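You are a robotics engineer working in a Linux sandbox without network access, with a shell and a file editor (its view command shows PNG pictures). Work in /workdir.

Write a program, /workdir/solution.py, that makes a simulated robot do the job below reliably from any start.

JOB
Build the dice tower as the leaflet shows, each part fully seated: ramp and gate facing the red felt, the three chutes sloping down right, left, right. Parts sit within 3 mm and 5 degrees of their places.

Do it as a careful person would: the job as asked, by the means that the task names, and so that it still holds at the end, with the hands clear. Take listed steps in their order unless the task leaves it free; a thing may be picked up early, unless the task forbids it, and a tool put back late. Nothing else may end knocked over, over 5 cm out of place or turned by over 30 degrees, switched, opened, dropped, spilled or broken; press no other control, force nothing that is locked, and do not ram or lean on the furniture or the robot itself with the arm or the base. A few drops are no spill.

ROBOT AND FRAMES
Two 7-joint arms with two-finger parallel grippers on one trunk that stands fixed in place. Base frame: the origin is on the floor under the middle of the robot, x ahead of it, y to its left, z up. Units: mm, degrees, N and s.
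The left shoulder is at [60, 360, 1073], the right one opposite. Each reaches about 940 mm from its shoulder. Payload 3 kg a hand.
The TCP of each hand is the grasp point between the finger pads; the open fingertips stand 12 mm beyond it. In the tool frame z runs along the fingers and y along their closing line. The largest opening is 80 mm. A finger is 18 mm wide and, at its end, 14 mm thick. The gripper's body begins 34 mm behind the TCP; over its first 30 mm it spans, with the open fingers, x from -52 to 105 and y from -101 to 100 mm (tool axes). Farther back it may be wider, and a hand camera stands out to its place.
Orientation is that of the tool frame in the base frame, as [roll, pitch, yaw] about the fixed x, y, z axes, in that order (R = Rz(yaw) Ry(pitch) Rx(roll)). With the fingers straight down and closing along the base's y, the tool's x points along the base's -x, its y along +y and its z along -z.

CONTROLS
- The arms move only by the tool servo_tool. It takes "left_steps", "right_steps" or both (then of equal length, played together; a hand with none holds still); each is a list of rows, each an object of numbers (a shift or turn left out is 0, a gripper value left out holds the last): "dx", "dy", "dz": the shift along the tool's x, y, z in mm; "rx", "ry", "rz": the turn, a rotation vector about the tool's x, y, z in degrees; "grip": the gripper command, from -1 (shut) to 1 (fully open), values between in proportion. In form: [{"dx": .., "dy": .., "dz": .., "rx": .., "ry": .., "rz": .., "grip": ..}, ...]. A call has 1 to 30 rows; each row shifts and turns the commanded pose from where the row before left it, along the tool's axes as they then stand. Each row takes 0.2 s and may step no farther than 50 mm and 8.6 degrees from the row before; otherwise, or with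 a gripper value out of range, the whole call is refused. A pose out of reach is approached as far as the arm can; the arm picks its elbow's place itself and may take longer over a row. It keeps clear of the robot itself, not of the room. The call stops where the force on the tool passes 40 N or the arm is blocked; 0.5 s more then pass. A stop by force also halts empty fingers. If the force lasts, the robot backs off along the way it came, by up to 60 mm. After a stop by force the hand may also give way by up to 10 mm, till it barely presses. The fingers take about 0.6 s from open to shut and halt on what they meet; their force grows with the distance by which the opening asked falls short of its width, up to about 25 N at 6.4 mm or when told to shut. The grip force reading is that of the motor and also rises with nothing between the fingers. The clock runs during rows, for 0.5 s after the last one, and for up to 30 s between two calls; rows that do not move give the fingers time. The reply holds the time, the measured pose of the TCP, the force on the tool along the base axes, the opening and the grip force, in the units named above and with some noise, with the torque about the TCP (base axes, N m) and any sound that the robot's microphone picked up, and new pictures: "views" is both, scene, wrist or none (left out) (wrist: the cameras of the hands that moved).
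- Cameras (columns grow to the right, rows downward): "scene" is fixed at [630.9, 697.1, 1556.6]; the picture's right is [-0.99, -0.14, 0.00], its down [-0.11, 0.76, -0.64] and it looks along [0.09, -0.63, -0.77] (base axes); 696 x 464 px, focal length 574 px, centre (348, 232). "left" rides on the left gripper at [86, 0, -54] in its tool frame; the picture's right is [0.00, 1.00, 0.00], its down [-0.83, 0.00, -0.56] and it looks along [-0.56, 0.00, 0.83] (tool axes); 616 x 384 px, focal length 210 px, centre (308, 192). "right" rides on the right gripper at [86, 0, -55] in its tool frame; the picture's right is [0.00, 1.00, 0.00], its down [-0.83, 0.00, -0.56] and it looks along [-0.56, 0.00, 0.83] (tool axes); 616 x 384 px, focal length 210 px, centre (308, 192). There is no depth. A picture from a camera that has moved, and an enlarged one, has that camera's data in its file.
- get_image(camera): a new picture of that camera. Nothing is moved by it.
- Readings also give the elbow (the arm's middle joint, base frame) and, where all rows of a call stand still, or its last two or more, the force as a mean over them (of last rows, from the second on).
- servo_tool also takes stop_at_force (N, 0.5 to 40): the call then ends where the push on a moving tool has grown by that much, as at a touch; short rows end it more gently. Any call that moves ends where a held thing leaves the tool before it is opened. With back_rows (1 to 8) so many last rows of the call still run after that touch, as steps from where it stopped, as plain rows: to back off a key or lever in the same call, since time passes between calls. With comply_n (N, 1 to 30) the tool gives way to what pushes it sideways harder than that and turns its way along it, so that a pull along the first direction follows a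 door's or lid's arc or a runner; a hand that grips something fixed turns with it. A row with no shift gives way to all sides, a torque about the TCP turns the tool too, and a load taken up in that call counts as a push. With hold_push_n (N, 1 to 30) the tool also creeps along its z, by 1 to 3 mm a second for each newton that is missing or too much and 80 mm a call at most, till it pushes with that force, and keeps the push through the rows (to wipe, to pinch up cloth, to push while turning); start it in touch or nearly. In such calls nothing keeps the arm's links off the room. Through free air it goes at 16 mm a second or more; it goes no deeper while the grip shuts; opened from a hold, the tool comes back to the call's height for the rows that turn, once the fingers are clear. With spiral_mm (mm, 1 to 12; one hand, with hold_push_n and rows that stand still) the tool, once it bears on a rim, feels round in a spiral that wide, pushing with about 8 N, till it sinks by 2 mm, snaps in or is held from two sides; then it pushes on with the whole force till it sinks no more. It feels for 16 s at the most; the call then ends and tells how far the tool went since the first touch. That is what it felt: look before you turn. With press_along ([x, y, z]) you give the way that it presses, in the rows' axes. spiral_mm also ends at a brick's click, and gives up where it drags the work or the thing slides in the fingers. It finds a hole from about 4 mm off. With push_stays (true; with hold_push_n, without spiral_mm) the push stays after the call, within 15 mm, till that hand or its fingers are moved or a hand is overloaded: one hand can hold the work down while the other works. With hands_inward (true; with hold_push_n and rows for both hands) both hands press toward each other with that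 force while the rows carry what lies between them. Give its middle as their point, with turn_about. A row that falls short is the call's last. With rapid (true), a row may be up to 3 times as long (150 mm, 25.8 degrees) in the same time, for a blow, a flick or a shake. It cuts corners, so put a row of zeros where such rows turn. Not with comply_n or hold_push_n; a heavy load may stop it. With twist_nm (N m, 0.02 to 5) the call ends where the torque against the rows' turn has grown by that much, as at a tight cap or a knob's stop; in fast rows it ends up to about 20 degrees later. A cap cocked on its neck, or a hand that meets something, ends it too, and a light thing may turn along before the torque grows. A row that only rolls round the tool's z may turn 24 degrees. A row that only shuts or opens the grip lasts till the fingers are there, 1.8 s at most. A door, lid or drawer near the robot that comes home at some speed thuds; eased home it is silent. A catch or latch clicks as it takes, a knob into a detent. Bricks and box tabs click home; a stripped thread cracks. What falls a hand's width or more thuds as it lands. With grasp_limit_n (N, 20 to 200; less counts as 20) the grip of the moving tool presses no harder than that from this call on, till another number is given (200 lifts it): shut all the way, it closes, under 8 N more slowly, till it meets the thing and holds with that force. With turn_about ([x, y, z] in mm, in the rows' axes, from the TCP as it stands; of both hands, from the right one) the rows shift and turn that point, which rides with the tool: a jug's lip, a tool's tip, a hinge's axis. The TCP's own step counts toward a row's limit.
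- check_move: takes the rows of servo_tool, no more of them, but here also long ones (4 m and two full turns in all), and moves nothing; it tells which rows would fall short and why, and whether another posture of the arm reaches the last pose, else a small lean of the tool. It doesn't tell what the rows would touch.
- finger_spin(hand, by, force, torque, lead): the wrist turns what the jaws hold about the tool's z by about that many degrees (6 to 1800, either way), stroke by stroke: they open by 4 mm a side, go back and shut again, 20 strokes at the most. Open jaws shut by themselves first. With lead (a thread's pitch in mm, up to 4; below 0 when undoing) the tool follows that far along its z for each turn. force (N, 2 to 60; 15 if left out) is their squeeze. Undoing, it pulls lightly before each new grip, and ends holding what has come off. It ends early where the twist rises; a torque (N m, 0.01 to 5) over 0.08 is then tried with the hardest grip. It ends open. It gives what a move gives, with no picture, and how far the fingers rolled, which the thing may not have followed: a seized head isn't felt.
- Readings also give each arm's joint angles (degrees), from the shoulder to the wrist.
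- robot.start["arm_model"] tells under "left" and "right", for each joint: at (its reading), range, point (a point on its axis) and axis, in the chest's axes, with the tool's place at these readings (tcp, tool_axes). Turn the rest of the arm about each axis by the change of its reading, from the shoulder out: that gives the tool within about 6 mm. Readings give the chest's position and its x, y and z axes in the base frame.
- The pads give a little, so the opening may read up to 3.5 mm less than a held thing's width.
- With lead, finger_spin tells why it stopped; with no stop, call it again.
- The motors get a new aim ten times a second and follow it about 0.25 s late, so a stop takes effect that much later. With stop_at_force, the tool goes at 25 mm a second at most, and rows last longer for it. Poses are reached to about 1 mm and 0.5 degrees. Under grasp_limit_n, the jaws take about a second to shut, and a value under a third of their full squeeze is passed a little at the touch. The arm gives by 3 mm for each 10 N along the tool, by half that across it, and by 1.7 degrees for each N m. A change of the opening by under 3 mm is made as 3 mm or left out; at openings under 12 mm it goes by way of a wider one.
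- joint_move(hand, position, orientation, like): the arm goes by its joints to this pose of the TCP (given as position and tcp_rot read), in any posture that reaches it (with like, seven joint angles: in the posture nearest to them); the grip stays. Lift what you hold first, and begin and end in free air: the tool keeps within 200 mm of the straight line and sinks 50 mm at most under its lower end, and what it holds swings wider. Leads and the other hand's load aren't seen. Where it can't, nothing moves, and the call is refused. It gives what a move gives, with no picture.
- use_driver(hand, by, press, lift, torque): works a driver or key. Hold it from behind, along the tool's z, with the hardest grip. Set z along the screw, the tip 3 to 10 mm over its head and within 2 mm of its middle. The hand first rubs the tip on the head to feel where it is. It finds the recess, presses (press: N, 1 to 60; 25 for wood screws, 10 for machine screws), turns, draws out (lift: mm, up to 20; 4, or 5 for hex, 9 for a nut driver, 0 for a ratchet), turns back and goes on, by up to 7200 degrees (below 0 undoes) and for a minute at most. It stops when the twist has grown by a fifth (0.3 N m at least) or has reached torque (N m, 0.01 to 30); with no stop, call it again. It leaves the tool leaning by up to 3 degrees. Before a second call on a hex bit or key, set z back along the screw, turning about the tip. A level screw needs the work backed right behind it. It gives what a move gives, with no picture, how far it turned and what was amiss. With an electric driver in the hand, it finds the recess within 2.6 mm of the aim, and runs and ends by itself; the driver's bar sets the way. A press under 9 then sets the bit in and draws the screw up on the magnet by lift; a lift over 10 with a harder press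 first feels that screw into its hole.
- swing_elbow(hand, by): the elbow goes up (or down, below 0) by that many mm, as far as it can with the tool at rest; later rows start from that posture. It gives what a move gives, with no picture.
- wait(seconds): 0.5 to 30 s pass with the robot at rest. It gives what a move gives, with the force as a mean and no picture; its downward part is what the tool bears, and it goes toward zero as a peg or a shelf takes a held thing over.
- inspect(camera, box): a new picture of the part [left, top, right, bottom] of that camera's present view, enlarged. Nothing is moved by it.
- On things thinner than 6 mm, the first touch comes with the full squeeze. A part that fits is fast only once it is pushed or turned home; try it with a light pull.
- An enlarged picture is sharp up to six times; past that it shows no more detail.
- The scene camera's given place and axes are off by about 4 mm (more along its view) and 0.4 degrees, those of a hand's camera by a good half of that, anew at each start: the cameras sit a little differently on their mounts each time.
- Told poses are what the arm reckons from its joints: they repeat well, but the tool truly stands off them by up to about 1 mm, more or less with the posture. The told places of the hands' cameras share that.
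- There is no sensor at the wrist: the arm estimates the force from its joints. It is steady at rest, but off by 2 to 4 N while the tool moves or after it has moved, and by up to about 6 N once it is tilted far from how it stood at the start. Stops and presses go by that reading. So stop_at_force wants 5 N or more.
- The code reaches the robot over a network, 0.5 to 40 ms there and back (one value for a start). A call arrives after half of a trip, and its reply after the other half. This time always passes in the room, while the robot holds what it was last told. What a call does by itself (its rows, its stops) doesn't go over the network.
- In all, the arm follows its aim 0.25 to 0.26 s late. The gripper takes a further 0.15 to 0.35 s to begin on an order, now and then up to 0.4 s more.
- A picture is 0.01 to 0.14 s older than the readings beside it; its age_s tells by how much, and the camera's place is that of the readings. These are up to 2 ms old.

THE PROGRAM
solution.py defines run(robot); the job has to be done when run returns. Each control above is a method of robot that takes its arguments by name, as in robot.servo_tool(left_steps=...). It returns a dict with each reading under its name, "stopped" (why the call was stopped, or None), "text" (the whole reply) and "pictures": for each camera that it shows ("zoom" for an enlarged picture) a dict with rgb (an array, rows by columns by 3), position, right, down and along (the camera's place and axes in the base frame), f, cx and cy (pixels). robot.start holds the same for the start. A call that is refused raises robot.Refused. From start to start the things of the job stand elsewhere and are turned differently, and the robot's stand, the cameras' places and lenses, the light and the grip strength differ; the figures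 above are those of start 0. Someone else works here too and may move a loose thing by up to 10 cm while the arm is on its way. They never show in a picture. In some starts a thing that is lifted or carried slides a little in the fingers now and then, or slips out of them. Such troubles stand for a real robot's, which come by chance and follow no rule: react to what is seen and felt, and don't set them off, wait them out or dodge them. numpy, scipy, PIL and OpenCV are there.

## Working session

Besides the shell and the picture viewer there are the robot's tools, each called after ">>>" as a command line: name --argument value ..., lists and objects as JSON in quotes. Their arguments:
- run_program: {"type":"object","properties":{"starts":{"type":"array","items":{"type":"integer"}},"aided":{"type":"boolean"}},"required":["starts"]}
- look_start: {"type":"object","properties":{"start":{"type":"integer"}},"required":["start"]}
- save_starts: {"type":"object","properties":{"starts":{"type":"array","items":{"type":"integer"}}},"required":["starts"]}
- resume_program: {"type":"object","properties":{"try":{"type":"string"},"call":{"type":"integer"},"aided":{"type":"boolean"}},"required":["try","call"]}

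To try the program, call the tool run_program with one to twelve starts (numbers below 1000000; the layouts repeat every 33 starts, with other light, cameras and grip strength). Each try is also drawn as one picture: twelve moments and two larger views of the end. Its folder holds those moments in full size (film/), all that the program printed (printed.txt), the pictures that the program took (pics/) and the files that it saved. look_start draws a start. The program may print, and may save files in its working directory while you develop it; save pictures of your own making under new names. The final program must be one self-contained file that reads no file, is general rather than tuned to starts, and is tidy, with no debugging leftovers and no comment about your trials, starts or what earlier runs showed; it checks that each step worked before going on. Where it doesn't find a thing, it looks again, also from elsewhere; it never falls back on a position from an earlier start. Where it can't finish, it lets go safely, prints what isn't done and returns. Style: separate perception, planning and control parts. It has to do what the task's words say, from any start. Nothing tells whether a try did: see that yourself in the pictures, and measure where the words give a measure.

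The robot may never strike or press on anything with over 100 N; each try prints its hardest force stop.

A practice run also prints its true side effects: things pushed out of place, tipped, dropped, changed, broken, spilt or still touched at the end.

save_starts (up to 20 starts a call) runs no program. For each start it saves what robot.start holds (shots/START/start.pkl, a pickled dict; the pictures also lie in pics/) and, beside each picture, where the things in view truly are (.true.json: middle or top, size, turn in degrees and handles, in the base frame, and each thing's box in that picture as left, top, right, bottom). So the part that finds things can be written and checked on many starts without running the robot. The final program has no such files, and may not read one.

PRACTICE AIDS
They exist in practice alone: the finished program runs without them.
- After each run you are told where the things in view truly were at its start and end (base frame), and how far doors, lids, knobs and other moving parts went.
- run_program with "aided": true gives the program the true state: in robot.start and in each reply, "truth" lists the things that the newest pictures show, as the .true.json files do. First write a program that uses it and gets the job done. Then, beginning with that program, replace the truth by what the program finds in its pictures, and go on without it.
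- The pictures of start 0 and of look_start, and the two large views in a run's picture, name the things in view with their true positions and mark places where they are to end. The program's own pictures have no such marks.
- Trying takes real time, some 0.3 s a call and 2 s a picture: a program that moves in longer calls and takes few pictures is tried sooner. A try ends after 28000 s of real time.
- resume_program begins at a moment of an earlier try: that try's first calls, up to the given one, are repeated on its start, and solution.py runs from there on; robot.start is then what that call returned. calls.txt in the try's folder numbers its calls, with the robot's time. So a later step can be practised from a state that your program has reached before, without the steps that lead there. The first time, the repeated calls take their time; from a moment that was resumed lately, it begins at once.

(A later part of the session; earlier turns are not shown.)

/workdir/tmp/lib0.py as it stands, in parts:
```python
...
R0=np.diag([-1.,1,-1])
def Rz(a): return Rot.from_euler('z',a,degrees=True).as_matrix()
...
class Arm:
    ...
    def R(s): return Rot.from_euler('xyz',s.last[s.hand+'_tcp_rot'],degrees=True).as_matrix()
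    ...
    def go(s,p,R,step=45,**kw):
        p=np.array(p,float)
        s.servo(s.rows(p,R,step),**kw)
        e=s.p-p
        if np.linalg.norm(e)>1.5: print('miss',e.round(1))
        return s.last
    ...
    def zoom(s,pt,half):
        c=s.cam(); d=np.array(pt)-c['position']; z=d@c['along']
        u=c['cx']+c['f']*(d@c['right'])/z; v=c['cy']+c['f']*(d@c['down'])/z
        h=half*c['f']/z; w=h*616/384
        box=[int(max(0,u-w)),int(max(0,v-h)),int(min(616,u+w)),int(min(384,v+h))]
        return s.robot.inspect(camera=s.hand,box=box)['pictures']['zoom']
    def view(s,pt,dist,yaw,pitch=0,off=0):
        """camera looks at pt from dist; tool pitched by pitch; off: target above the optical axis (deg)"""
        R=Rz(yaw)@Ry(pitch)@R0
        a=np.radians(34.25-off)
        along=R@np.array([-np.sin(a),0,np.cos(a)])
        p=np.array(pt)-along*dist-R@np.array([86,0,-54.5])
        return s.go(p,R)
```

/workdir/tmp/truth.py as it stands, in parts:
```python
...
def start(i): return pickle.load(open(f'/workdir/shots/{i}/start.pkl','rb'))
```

View /workdir/tmp/m1.png

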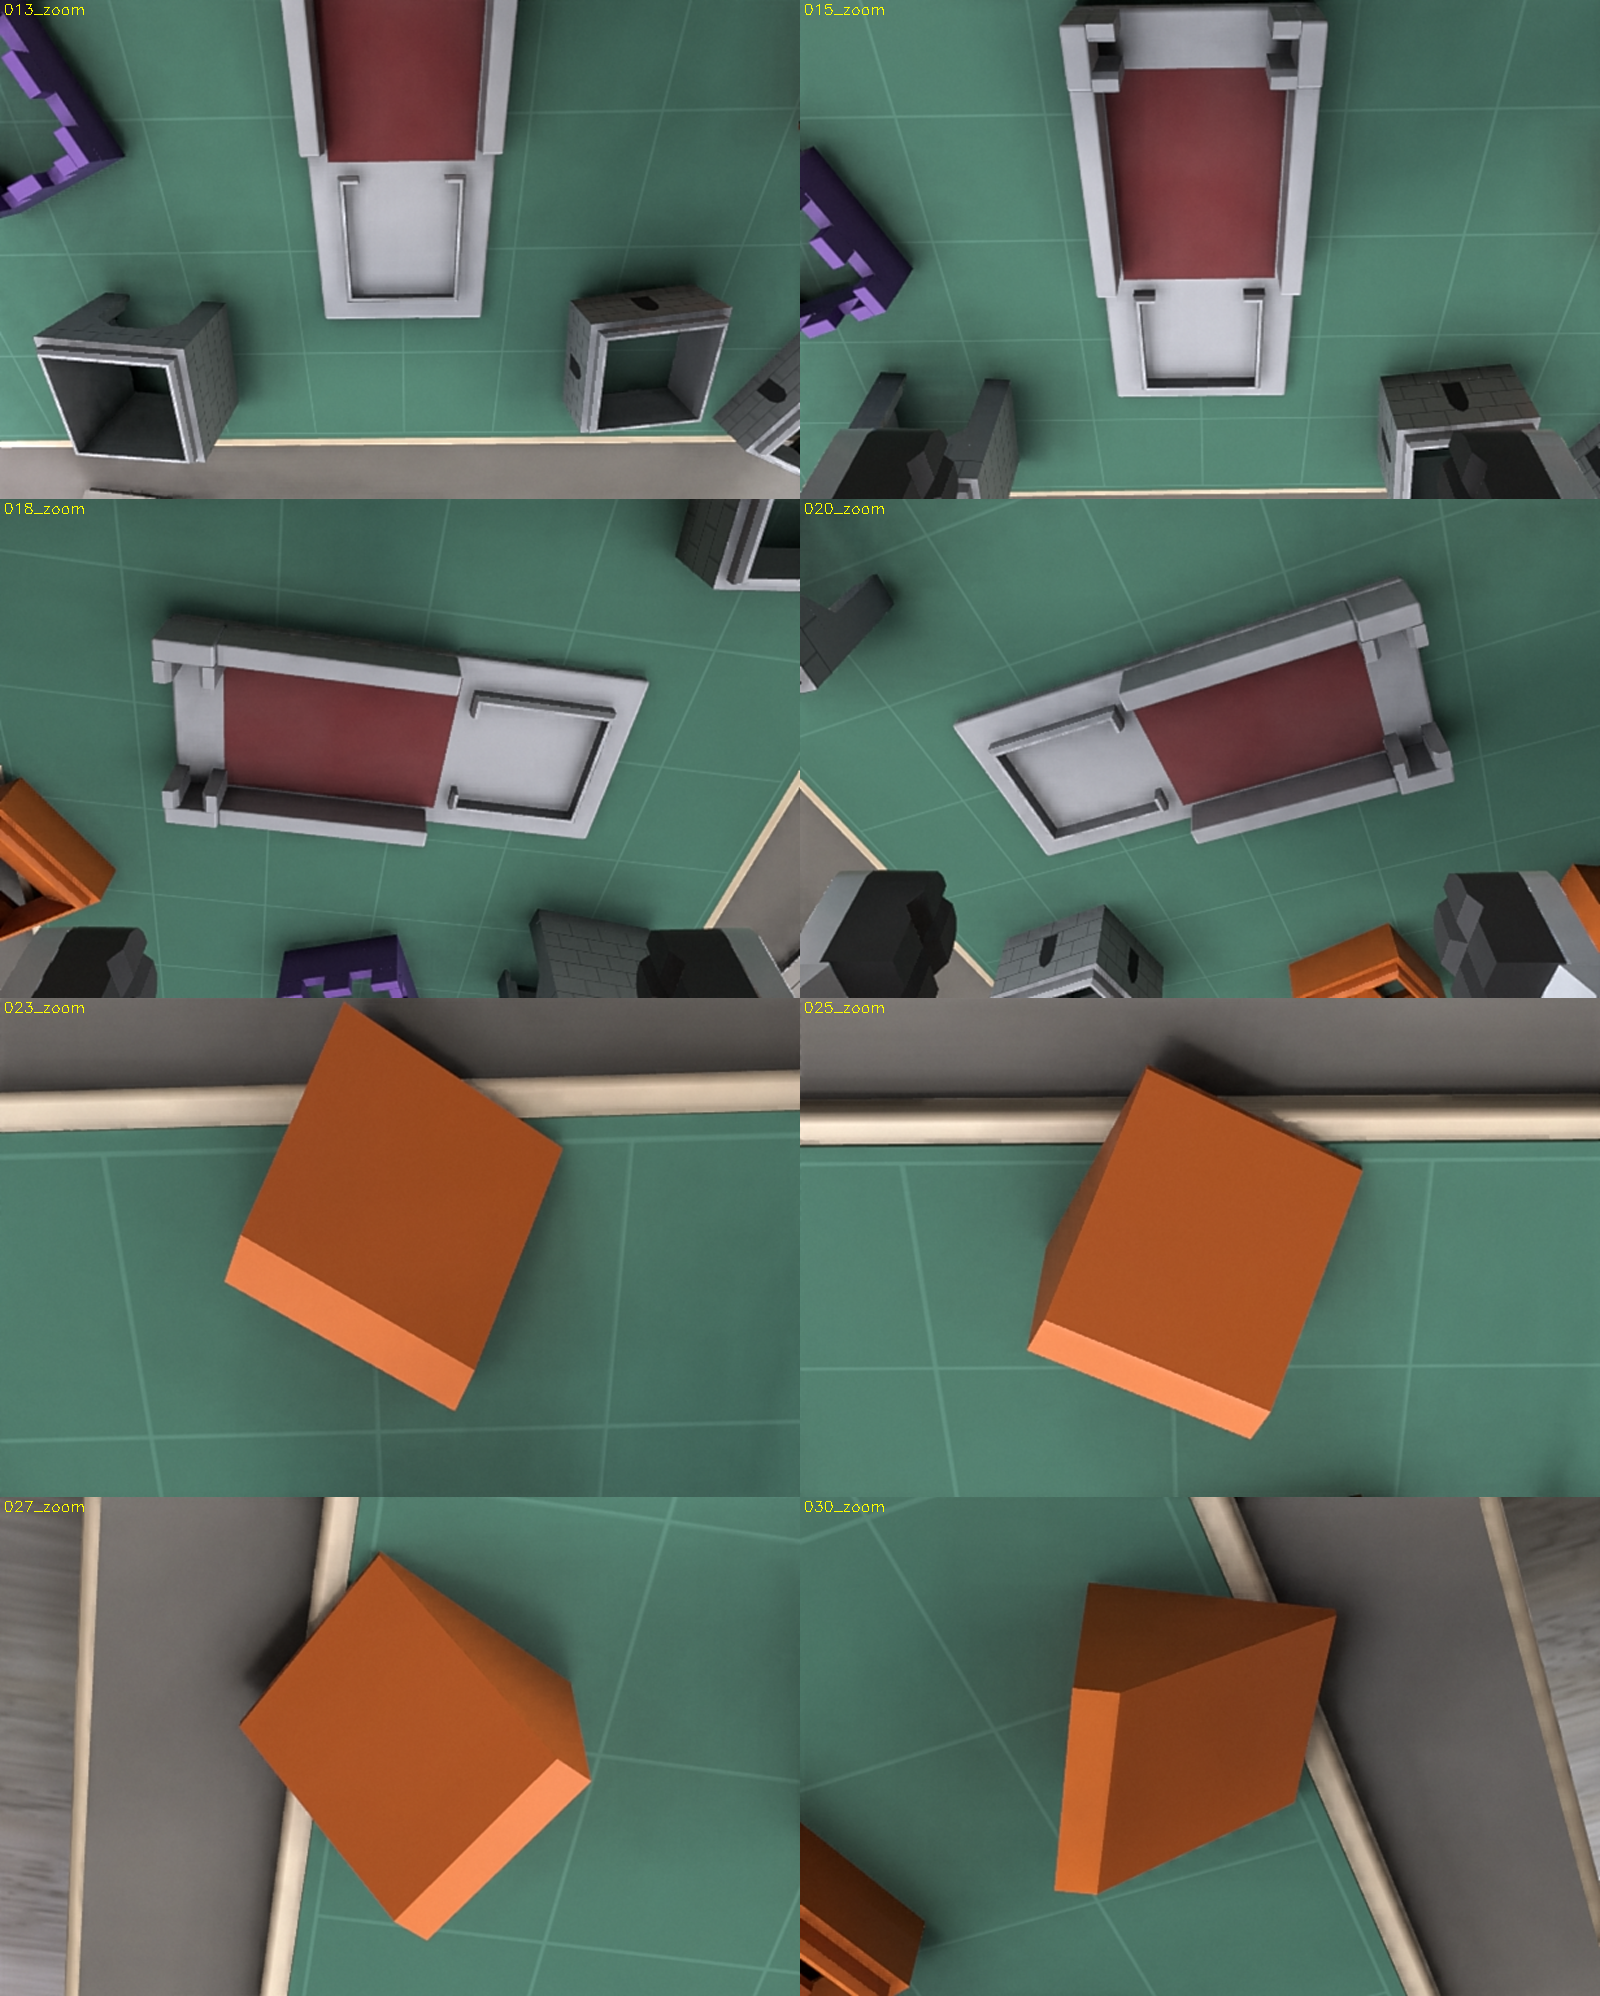

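View /workdir/tmp/m.png

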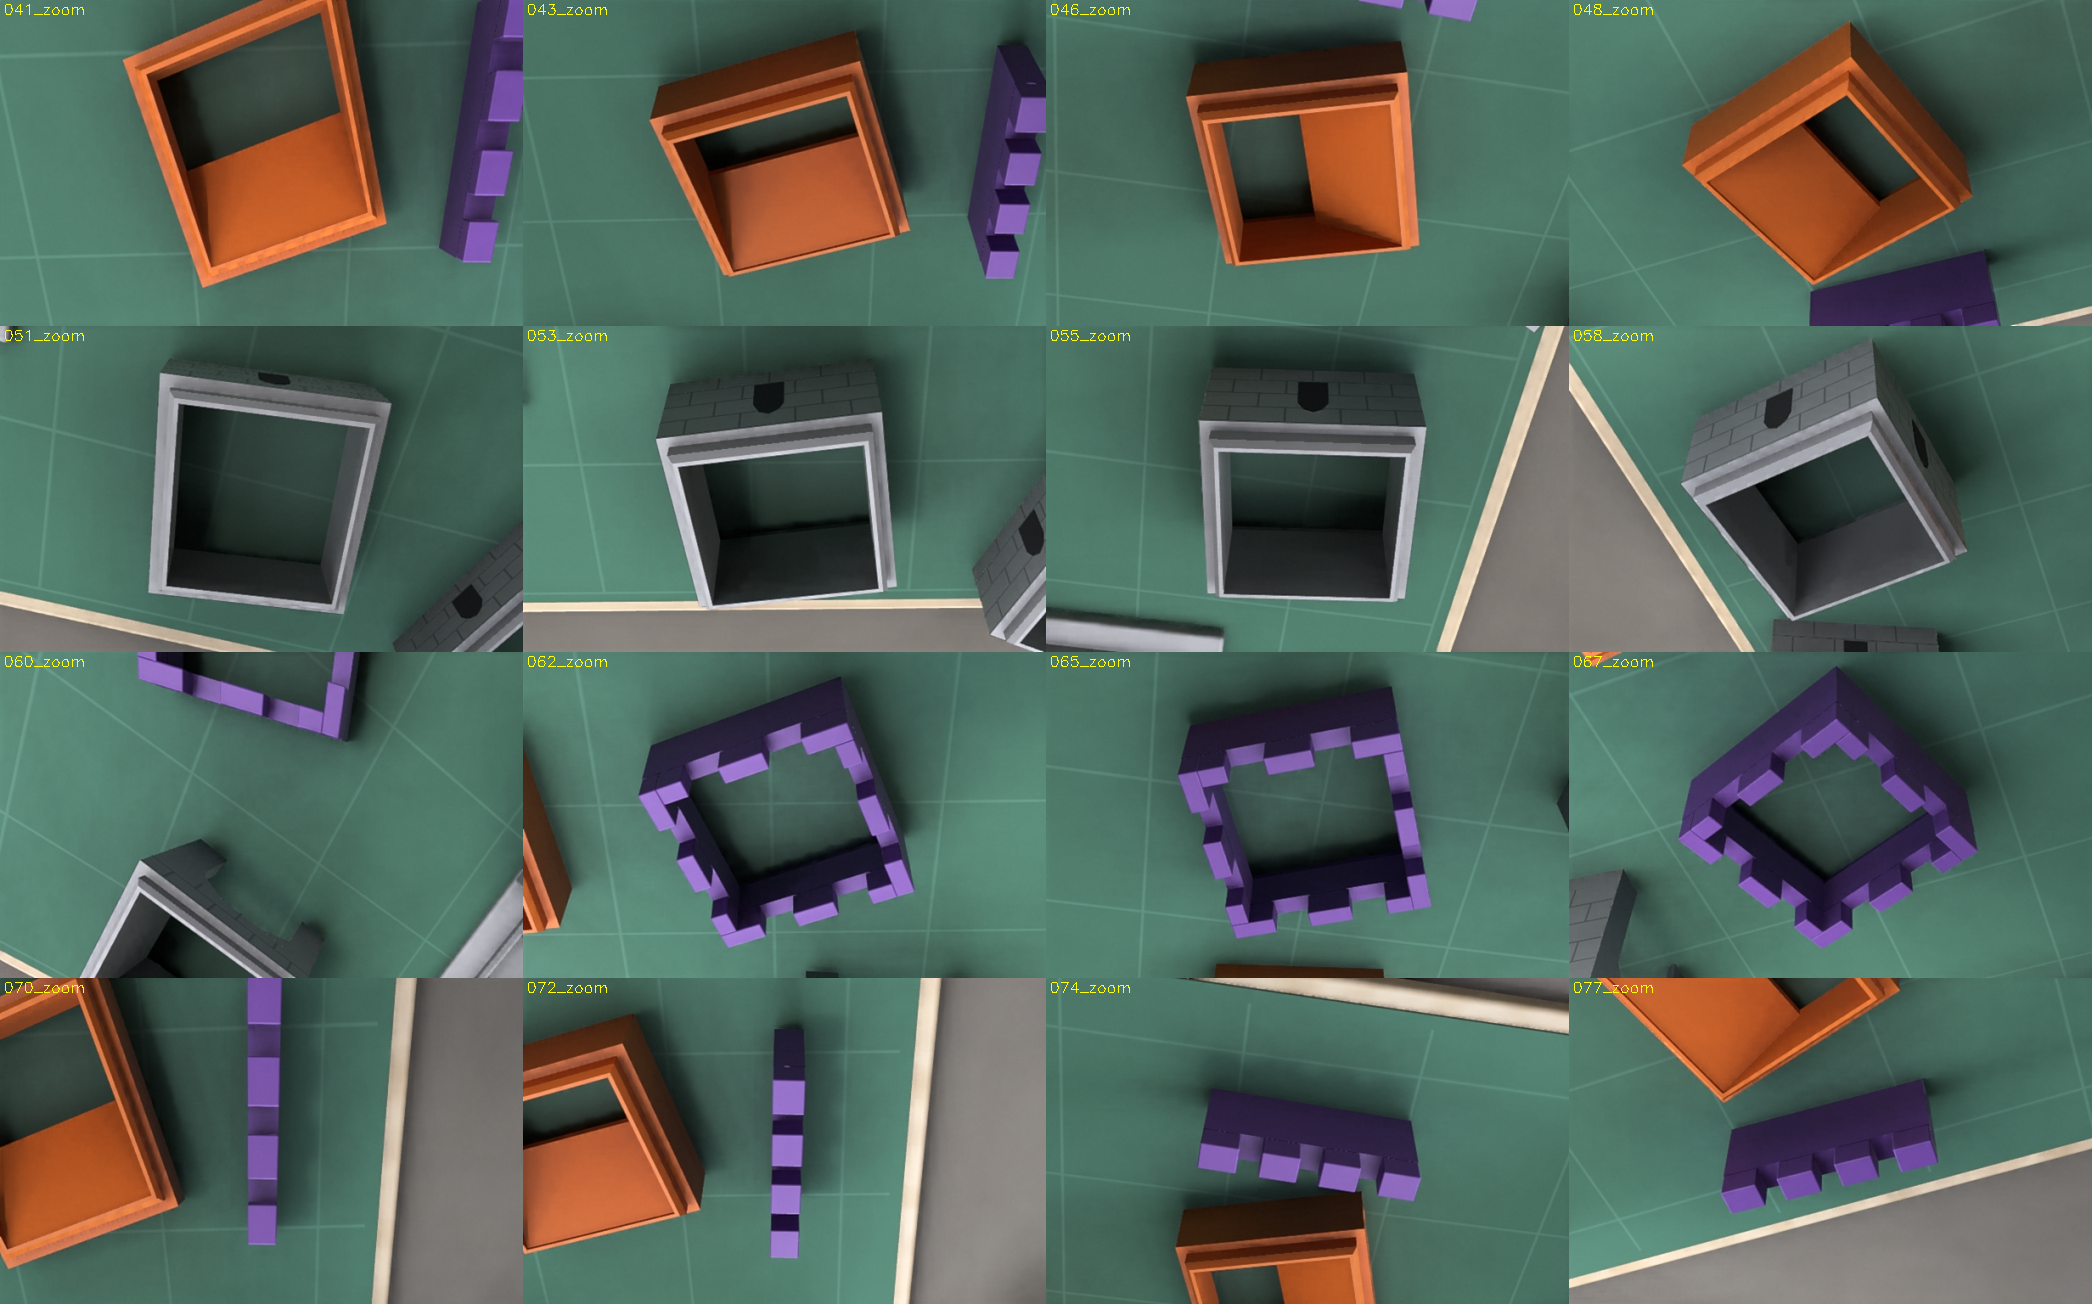

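```bash
cd /workdir; cat tmp/lib0.py > solution.py; cat >> solution.py <<'E'
def run(robot):
    T=robot.start['truth']
    L=Arm(robot,'left');Rr=Arm(robot,'right')
    Rr.go([450,-400,1080],R0)
    def get(name,i=0): return [t for t in T if t['name']==name][i]
    n=[0]
    def snap(tag,A,c,half):
        z=A.zoom(c,half); n[0]+=1
        z=dict(z); z['tcp']=A.p; z['R']=A.R; z['hand']=A.hand; z['q']=A.last[A.hand+'_joint angles']
        pickle.dump(z,open(f'v_{n[0]:03d}_{tag}.pkl','wb'))
    b=np.array(get('dice tower base')['centre'])
    for tag,c in (('slot',b+[-68,0,0]),('lip',b+[48,0,-5])):
        for yaw,pitch,off,d in ((0,0,0,170),(-90,0,0,170),(-180,0,0,170),(70,0,0,170),(-180,0,34,150),(-90,0,34,150),(-135,-15,-5,170)):
            L.view(c,d,yaw,pitch,off); snap(tag,L,c,32 if tag=='slot' else 40)
        L.go(L.p+[0,0,30],Rz(-90)@R0)
    for tag,name in (('ramp','dice ramp'),('chute','dice chute'),('fence','dice fence'),('storey','tower storey')):
        c=np.array(get(name)['centre'])
        for yaw,pitch,off,d in ((0,0,-8,190),(-90,0,-8,190),(-180,0,-8,190),(-180,0,34,170),(-45,-20,-5,190),(45,-20,-5,190)):
            if tag=='storey' and yaw==-180 and off<0: off=10
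            L.view(c,d,yaw,pitch,off); snap(tag,L,c,42)
    L.go([500,400,1050],R0)
    for tag,name in (('crown','tower crown'),('gate','gatehouse')):
        c=np.array(get(name)['centre'])
        for yaw,pitch,off,d in ((30,0,-8,200),(90,0,-8,200),(180,0,20,200),(0,-20,-5,200),(-45,-20,-5,200),(45,-20,-5,200)):
            Rr.view(c,d,yaw,pitch,off); snap(tag,Rr,c,48)
E
```

```text
(no output)
```

>>> run_program --starts '[3]' --aided true

```text
start 3: the program ran to its end; ended at 154 s after 104 calls; force stops 0; side effects: none; picture: runs/006_start3/film.png
truly, at the start (base frame, mm): dice tower base middle [715.0, 72.0, 760.0], turned -89.0 degrees; dice ramp middle [574.0, 225.0, 765.0], turned -117.0 degrees; gatehouse middle [818.0, -41.0, 777.0], turned -95.0 degrees; dice chute middle [686.0, 244.0, 761.0], turned -162.0 degrees; tower storey middle [813.0, 184.0, 767.0], turned -82.0 degrees; dice chute middle [728.0, -172.0, 761.0], turned 8.0 degrees; tower storey middle [841.0, 281.0, 767.0], turned -115.0 degrees; dice chute middle [565.0, -11.0, 761.0], turned -144.0 degrees; tower crown middle [716.0, -75.0, 762.0], turned 112.0 degrees; dice fence middle [684.0, 304.0, 763.0], turned 179.0 degrees; dice tower work board middle [717.0, 72.0, 744.0], turned -89.0 degrees
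truly, at the end (base frame, mm): dice tower base middle [715.0, 72.0, 760.0], turned -89.0 degrees; dice ramp middle [574.0, 225.0, 765.0], turned -117.0 degrees; gatehouse middle [818.0, -41.0, 777.0], turned -95.0 degrees; dice chute middle [686.0, 244.0, 761.0], turned -162.0 degrees; tower storey middle [813.0, 184.0, 767.0], turned -82.0 degrees; dice chute middle [728.0, -172.0, 761.0], turned 8.0 degrees; tower storey middle [841.0, 281.0, 767.0], turned -115.0 degrees; dice chute middle [565.0, -11.0, 761.0], turned -144.0 degrees; tower crown middle [716.0, -75.0, 762.0], turned 112.0 degrees; dice fence middle [684.0, 304.0, 763.0], turned 179.0 degrees; dice tower work board middle [717.0, 72.0, 744.0], turned -89.0 degrees; dice tower leaflet middle [1044.0, 65.0, 873.0], turned -99.0 degrees
miss [ 2.4  2.  -0.4]
miss [-0.3 -1.6 -0.2]
miss [4.3 3.2 0.1]
miss [1.8 1.7 0.1]
miss [-0.  -1.4 -1.1]
miss [-0.4  1.6 -1.2]
```

```bash
cd /workdir; ls runs/006*/ | head -20
```

```text
calls.txt
film
film.png
pics
printed.txt
solution.py
v_001_slot.pkl
v_002_slot.pkl
v_003_slot.pkl
v_004_slot.pkl
v_005_slot.pkl
v_006_slot.pkl
v_007_slot.pkl
v_008_lip.pkl
v_009_lip.pkl
v_010_lip.pkl
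v_011_lip.pkl
v_012_lip.pkl
v_013_lip.pkl
v_014_lip.pkl
```

```bash
cd /workdir; cat > tmp/vs.py <<'E'
import cv2,glob,numpy as np,sys,pickle
d=glob.glob(f'/workdir/runs/{sys.argv[1]}*')[0]; cols=int(sys.argv[2]); sc=float(sys.argv[3])
ims=[]
for k in sys.argv[4:]:
    x=glob.glob(f'{d}/v_{int(k):03d}_*.pkl')[0]
    im=pickle.load(open(x,'rb'))['rgb'][...,::-1]
    im=cv2.resize(np.ascontiguousarray(im),(int(616*sc),int(384*sc)),interpolation=cv2.INTER_AREA if sc<1 else cv2.INTER_CUBIC)
    cv2.putText(im,x.split('/')[-1][:-4],(3,14),0,.5,(0,255,255),1); ims.append(im)
while len(ims)%cols: ims.append(ims[0]*0)
cv2.imwrite('/workdir/tmp/m.png',np.vstack([np.hstack(ims[i:i+cols]) for i in range(0,len(ims),cols)]))
E
python3 tmp/vs.py 006 3 1.05 1 2 3 5 7 8 9 10 12
```

```text
(no output)
```

View /workdir/tmp/m.png

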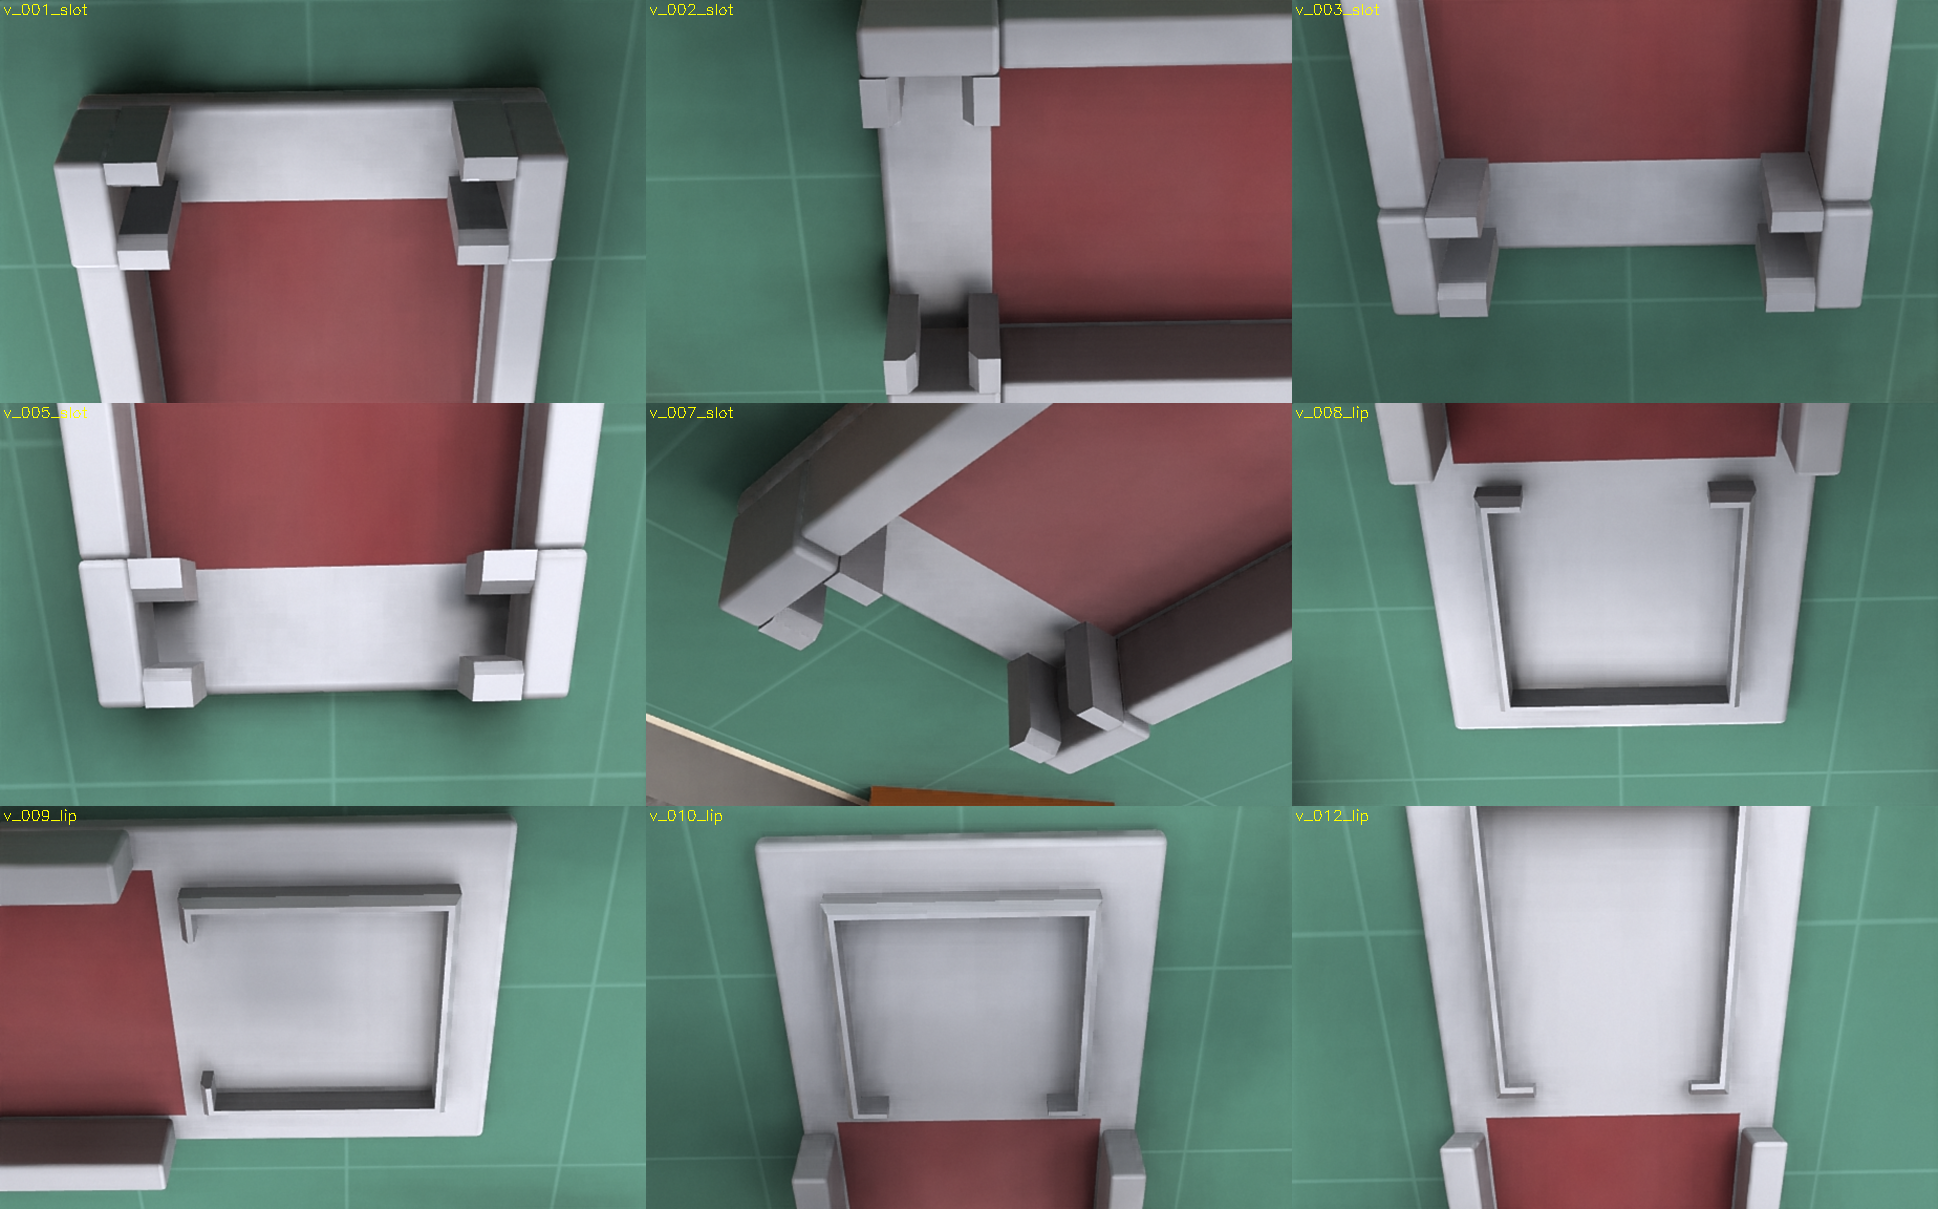

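```bash
mkdir -p /workdir/src; cd /workdir/src; cat > a_geom.py <<'E'
import itertools

import cv2
import numpy as np
from scipy import ndimage
from scipy.spatial import ConvexHull
from scipy.spatial.transform import Rotation

# ======================================================================================
# Geometry: poses are 4 x 4 matrices in mm, angles are in degrees
# ======================================================================================

UP = np.array([0.0, 0.0, 1.0])


def turn(axis, degrees):
    """Pose that turns about the x, y or z axis."""
    return pose(Rotation.from_euler(axis, degrees, degrees=True).as_matrix())


def shift(x=0.0, y=0.0, z=0.0):
    return pose(position=(x, y, z))


def pose(rotation=np.eye(3), position=(0, 0, 0)):
    result = np.eye(4)
    result[:3, :3], result[:3, 3] = rotation, position
    return result


def inverse(T):
    return pose(T[:3, :3].T, -T[:3, :3].T @ T[:3, 3])


def apply(T, points):
    return np.asarray(points, float) @ T[:3, :3].T + T[:3, 3]


def nudged(T, twist):
    """T shifted by twist[:3] and turned about its own origin by twist[3:] (radians)."""
    return pose(Rotation.from_rotvec(twist[3:]).as_matrix() @ T[:3, :3], T[:3, 3] + twist[:3])


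def twist_between(A, B):
    """The twist for which nudged(A, twist) is B."""
    return np.r_[B[:3, 3] - A[:3, 3], Rotation.from_matrix(B[:3, :3] @ A[:3, :3].T).as_rotvec()]


def gap(A, B):
    """Distance and angle between two poses."""
    twist = twist_between(A, B)
    return np.linalg.norm(twist[:3]), np.degrees(np.linalg.norm(twist[3:]))


def yaw_of(T):
    return np.degrees(np.arctan2(T[1, 0] - T[0, 1], T[0, 0] + T[1, 1]))


def lean_of(T):
    return np.degrees(np.arccos(np.clip(T[2, 2], -1, 1)))


def unit(vectors):
    return vectors / np.maximum(np.linalg.norm(vectors, axis=-1, keepdims=True), 1e-9)


def wrap(degrees):
    return (degrees + 180) % 360 - 180
E
cat > ../tmp/shapefit.py <<'E'
import sys,glob,pickle
sys.path.insert(0,'/workdir/src')
from a_geom import *
def box(x,y,z): return np.array(list(itertools.product(x,y,z)),float)
def bar(profile,x):  # profile in (y,z), along x
    return np.array([(a,y,z) for a in x for y,z in profile],float)
def around(v,ks=range(4)): return [apply(turn('z',90*k),v) for k in ks]
def mirror(v): return [v,v*[-1,1,1]]
def lip(P,z,x=None):
    o,i,h,c,cz=P['lo'],P['li'],P['lh'],P['lc'],P['lcz']
    return bar([(i,z),(o,z),(o,z+h-cz),(o-c,z+h),(i,z+h)],x if x is not None else (-o,o))
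def lipm(P,z):
    o,i,h,c,cz=P['lo'],P['li'],P['lh'],P['lc'],P['lcz']
    return np.array([(s*y,y,zz) for s in (-1,1) for y,zz in [(i,z),(o,z),(o,z+h-cz),(o-c,z+h),(i,z+h)]])
def wall(P,h): return box((-P['o'],P['o']),(P['i'],P['o']),(0,h))
def solids(name,P):
    if name=='storey': return around(wall(P,P['H']))+around(lipm(P,P['H']))
    if name=='chute':
        s=apply(turn('z',90),bar([(P['i'],P['s1']),(-P['sx'],P['s2']),(-P['sx'],P['s3']),(P['i'],P['s3']+.01)],(-P['i'],P['i'])))
        return around(wall(P,P['H']))+around(lipm(P,P['H']))+[s]
    if name=='gate':
        o,i=P['o'],P['i']
        f=mirror(box((P['gw'],o),(-o,-i),(0,P['H'])))+[box((-P['gw'],P['gw']),(-o,-i),(P['gh'],P['H']))]
        f+=mirror(np.array([(x,y,z) for y in (-o,-i) for x,z in [(P['gw'],P['gs']),(P['gw'],P['gh']),(P['gt'],P['gh'])]]))
        return around(wall(P,P['H']),(0,1,3))+f+around(lipm(P,P['H']))
    if name=='crown':
        o,i=P['o'],P['i']
        return around(wall(P,P['H']))+around(box((-P['m'],P['m']),(i,o),(P['H'],P['T'])))+sum([around(b) for b in mirror(box((P['c'],o),(i,o),(P['H'],P['T'])))],[])
    if name=='ramp':
        return [bar([(-P['d'],0),(P['d'],0),(P['d'],P['T']),(P['y1'],P['T']),(-P['d'],P['z0'])],(-P['w'],P['w']))]
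    if name=='fence':
        y=(-P['d'],P['d'])
        return [box((-P['w'],P['w']),y,(0,P['H']))]+mirror(box((P['a'],P['b']),y,(P['H'],P['T'])))+mirror(box((P['c'],P['w']),y,(P['H'],P['T'])))
    if name=='base':
        w=P['w'];H=P['H']
        S=[box((-w,w),(P['y0'],P['y1']),(0,H))]
        S+=mirror(box((P['wi'],w),(P['yp'],P['yw']),(H,P['W'])))
        S+=mirror(box((P['pi'],w),(P['y0p'],P['yp']),(H,P['T'])))
        for s in (-1,1):
            c=P['fy']
            S+=mirror(bar([(c+s*P['g'],H),(c+s*P['go'],H),(c+s*P['go'],P['T']),(c+s*(P['g']+P['gc']),P['T']),(c+s*P['g'],P['T']-P['gcz'])],(P['px'],P['pi'])))
        L=around(lipm(P,H),(0,1,3))
        st=lipm(P,H); st[:5,0]=P['stub']; st[:,1]*=-1
        L+=mirror(st)
        S+=[l+[0,P['ty'],0] for l in L]
        S+=[box((-P['fw'],P['fw']),(P['f0'],P['f1']),(H,H+P['fh']))]
        return S
LIP=dict(lo=25,li=22,lh=6,lc=1.5,lcz=2)
PAR=dict(storey=dict(o=28,i=22,H=30,**LIP),chute=dict(o=28,i=22,H=18,s1=22,sx=0,s2=5,s3=3,**LIP),
 gate=dict(o=28,i=22,H=51,gw=17,gh=34,gs=24,gt=7,**LIP),crown=dict(o=28,i=22,H=18,T=26,m=6,c=16),
 ramp=dict(w=22.5,d=22.5,T=32,y1=16,z0=1.5),fence=dict(w=29,d=4,H=22,T=29,a=3,b=13,c=19),
 base=dict(w=37,H=4,y0=-82.5,y1=82.5,wi=30,yp=-64,yw=17,W=20,pi=30,y0p=-82.5,T=22,fy=-73.5,g=4.6,go=9,gc=1.5,gcz=2,px=23,ty=48,stub=17,fw=29,f0=-64,f1=18,fh=.3,lo=25,li=23,lh=6,lc=1,lcz=2))
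class Sol:
    def __init__(s,v):
        h=ConvexHull(v); eq=[]
        for e in h.equations:
            if not any(np.abs(e-q).max()<1e-4 for q in eq): eq.append(e)
        s.eq=np.array(eq); on=np.abs(v@s.eq[:,:3].T+s.eq[:,3])<1e-4
        s.edges=[(i,j) for i,j in itertools.combinations(range(len(v)),2) if (on[i]&on[j]).sum()>=2]
def cast(sols,o,d):
    best=np.full(len(d),np.inf);nrm=np.zeros((len(d),3));idx=np.full(len(d),-1)
    for k,s in enumerate(sols):
        den=d@s.eq[:,:3].T; num=-(s.eq[:,:3]@o+s.eq[:,3])
        t=num/np.where(np.abs(den)<1e-12,1e-12,den)
        tin=np.where(den<0,t,-np.inf); f=tin.argmax(1); tin=tin.max(1); tout=np.where(den>=0,t,np.inf).min(1)
        hit=(tin<tout)&(tin<best); best[hit]=tin[hit]; nrm[hit]=s.eq[f[hit],:3]; idx[hit]=k
    return best,nrm,idx
def load(run,keys):
    V=[]
    for x in sorted(glob.glob(f'/workdir/runs/{run}*/v_*.pkl')):
        tag=x.split('_')[-1][:-4]
        if tag in keys:
            v=pickle.load(open(x,'rb')); v['tag']=tag; v['id']=int(x.split('_')[-2])
            r=unit(v['right']);a=unit(v['along']-r*(r@v['along']))
            v['C']=pose(np.c_[r,np.cross(a,r),a],v['position'])
            v['img']=cv2.GaussianBlur(np.log(v['rgb'].astype(np.float32)+12),(0,0),.8); V.append(v)
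    return V
def proj(v,C,X):
    q=apply(inverse(C),X); return q[:,:2]/q[:,2:]*v['f']+[v['cx']-.5,v['cy']-.5]
def samples(name,P,T,v,C,step=1.):
    Vs=solids(name,P); sols=[Sol(x) for x in Vs]; off=np.cumsum([0]+[len(x) for x in Vs]); A=np.vstack(Vs)
    I=[]
    for k,s in enumerate(sols):
        for i,j in s.edges:
            L=np.linalg.norm(Vs[k][i]-Vs[k][j]); n=int(L/step)
            if L<2.5: continue
            I+=[(off[k]+i,off[k]+j,t) for t in np.linspace(.8/L,1-.8/L,n)]
    I=np.array(I); i,j,t=I[:,0].astype(int),I[:,1].astype(int),I[:,2:]
    X=A[i]*(1-t)+A[j]*t; tg=unit(A[j]-A[i]); o=apply(inverse(T),C[:3,3])
    side=unit(np.cross(tg,X-o)); D=np.linalg.norm(X-o,axis=1)
    h=[cast(sols,o,unit(X+s*.03*side-o)) for s in (-1,1)]
    near=np.minimum(h[0][0],h[1][0])
    with np.errstate(invalid='ignore'):
        felt=len(sols)-1 if name=='base' else -5
        ok=(np.abs(near-D)<.3)&(((h[0][1]*h[1][1]).sum(1)<.99)|(np.abs(h[0][0]-h[1][0])>1)|((h[0][2]==felt)!=(h[1][2]==felt)))
    u=proj(v,C,apply(T,X)); ok&=(u[:,0]>4)&(u[:,0]<611)&(u[:,1]>4)&(u[:,1]<379)
    n=unit(proj(v,C,apply(T,X+.1*tg))-u)[:,::-1]*[1,-1]
    return i[ok],j[ok],t[ok],u[ok],n[ok]
def measure(v,u,n,sig):
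    s=np.arange(-3*sig-1,3*sig+1.01,.5); pts=u[:,None]+n[:,None]*s[:,None]
    pr=cv2.remap(v['img'],pts[...,0].astype(np.float32),pts[...,1].astype(np.float32),cv2.INTER_LINEAR,borderMode=cv2.BORDER_REPLICATE)
    g=np.linalg.norm(pr[:,2:]-pr[:,:-2],axis=2); s=s[1:-1]
    pk=(g[:,1:-1]>=g[:,2:])&(g[:,1:-1]>g[:,:-2]); sc=np.where(pk,np.minimum(g[:,1:-1],.15)*np.exp(-s[1:-1]**2/2/sig**2),0)
    k=sc.argmax(1)+1; r=np.arange(len(u)); a,b,c=g[r,k-1],g[r,k],g[r,k+1]
    d=s[k]+.25*(a-c)/np.minimum(a-2*b+c,-1e-6); w=np.clip((b-.015)/.06,0,1)*(sc.max(1)>0)
    return d,w
def fit(name,P,T,V,E,free,sigs,freeE=False,loose=.4):
    """E: mount correction; each view also has a small free offset."""
    from scipy.optimize import least_squares
    P0=dict(P)
    for v in V: v.setdefault('d',np.zeros(6))
    def cam(v,E,d): 
        C=v['C']@nudged(np.eye(4),E); return nudged(C,d)
    for sig in sigs:
        obs=[]
        for v in V:
            C=cam(v,E,v['d']); i,j,t,u,n=samples(name,P,T,v,C)
            d,w=measure(v,u,n,sig); obs.append((i,j,t,u+n*d[:,None],n,w/(1+(d/sig)**2)))
        def unpack(x):
            Q=dict(P); Q.update({k:P[k]+x[12+m] for m,k in enumerate(free)})
            return Q,nudged(T,x[:6]),E+x[6:12]*freeE,[v['d']+x[12+len(free)+6*m:][:6] for m,v in enumerate(V)]
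        def res(x):
            Q,T2,E2,ds=unpack(x); A=np.vstack(solids(name,Q)); R=[]
            for v,(i,j,t,u,n,w),d in zip(V,obs,ds):
                R.append(((proj(v,cam(v,E2,d),apply(T2,A[i]*(1-t)+A[j]*t))-u)*n).sum(1)*np.sqrt(w)/max(sig,1)*.5)
                R.append(d/np.r_[[loose]*3,[loose*.003]*3])
            R.append([(Q[k]-P0[k])/3 for k in free]); R.append(x[6:12]*1e-3); R.append(E2/np.r_[[3]*3,[.005]*3]*freeE)
            return np.concatenate(R)
        x=np.zeros(12+len(free)+6*len(V)); r0=res(x)
        J=np.array([(res(x+e*1e-5)-r0)/1e-5 for e in np.eye(len(x))]).T
        x=np.linalg.lstsq(J,-r0,rcond=None)[0]
        P,T,E,ds=unpack(x)
        for v,d in zip(V,ds): v['d']=d
    for v in V: v['Cf']=cam(v,E,v['d'])
    return P,T,E
def draw(name,P,T,V,cols=3,sc=1.,out='/workdir/tmp/m.png'):
    ims=[]
    for v in V:
        im=cv2.resize(np.ascontiguousarray(v['rgb'][...,::-1]),None,fx=sc,fy=sc,interpolation=cv2.INTER_CUBIC)
        for p in samples(name,P,T,v,v.get('Cf',v['C']))[3]: cv2.circle(im,tuple(np.round(((p+.5)*sc-.5)*16).astype(int)),12,(0,255,255),-1,cv2.LINE_AA,4)
        ims.append(im)
    while len(ims)%cols: ims.append(ims[0]*0)
    cv2.imwrite(out,np.vstack([np.hstack(ims[i:i+cols]) for i in range(0,len(ims),cols)]))
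TR=dict(base=(715,72,-89),ramp=(574,225,-117),gate=(818,-41,-95),chute=(686,244,-162),storey=(813,184,-82),crown=(716,-75,112),fence=(684,304,179))
def T0(n): x,y,a=TR[n]; return shift(x,y,749)@turn('z',a)
def show(P): return ' '.join(f'{k}={v:.2f}' for k,v in P.items())
E
cd ../tmp; cat > f1.py <<'E'
from shapefit import *
V=load('006',['ramp'])
P,T,E=fit('ramp',PAR['ramp'],T0('ramp'),V,np.zeros(6),list(PAR['ramp']),[15,12,10,8,5,3,2,1,1],True)
print(show(P),T[:3,3],yaw_of(T),lean_of(T),E[:3],np.degrees(E[3:]));print(np.round([v['d'][:3] for v in V],2))
pickle.dump(E,open('E.pkl','wb'))
ims=[]
for n,tags in (('base',['slot','lip']),('chute',['chute']),('fence',['fence']),('storey',['storey'])):
    V=load('006',tags)
    V=[V[k] for k in ((0,4,1,7,8,11) if n=='base' else (0,3))]
    for v in V: v['Cf']=v['C']@nudged(np.eye(4),E)
    draw(n,PAR[n],T0(n),V,len(V)); im=cv2.imread('m.png'); ims+=np.hsplit(im,len(V))
cv2.imwrite('m.png',np.vstack([np.hstack(ims[i:i+3]) for i in range(0,12,3)]))
E
python3 f1.py
```

```text
w=22.61 d=22.65 T=32.12 y1=15.00 z0=1.89 [574.7745162  224.39204928 748.55883013] -117.12768499122109 0.031727221665332275 [ 0.39863744  0.20719487 -0.428646  ] [ 0.0452939   0.03739547 -0.05343614]
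[[ 0.06 -0.14 -0.03]
 [ 0.16  0.05  0.01]
 [ 0.05 -0.04  0.01]
 [-0.02  0.14 -0.2 ]
 [-0.06 -0.08  0.11]
 [-0.18  0.08  0.11]]
```

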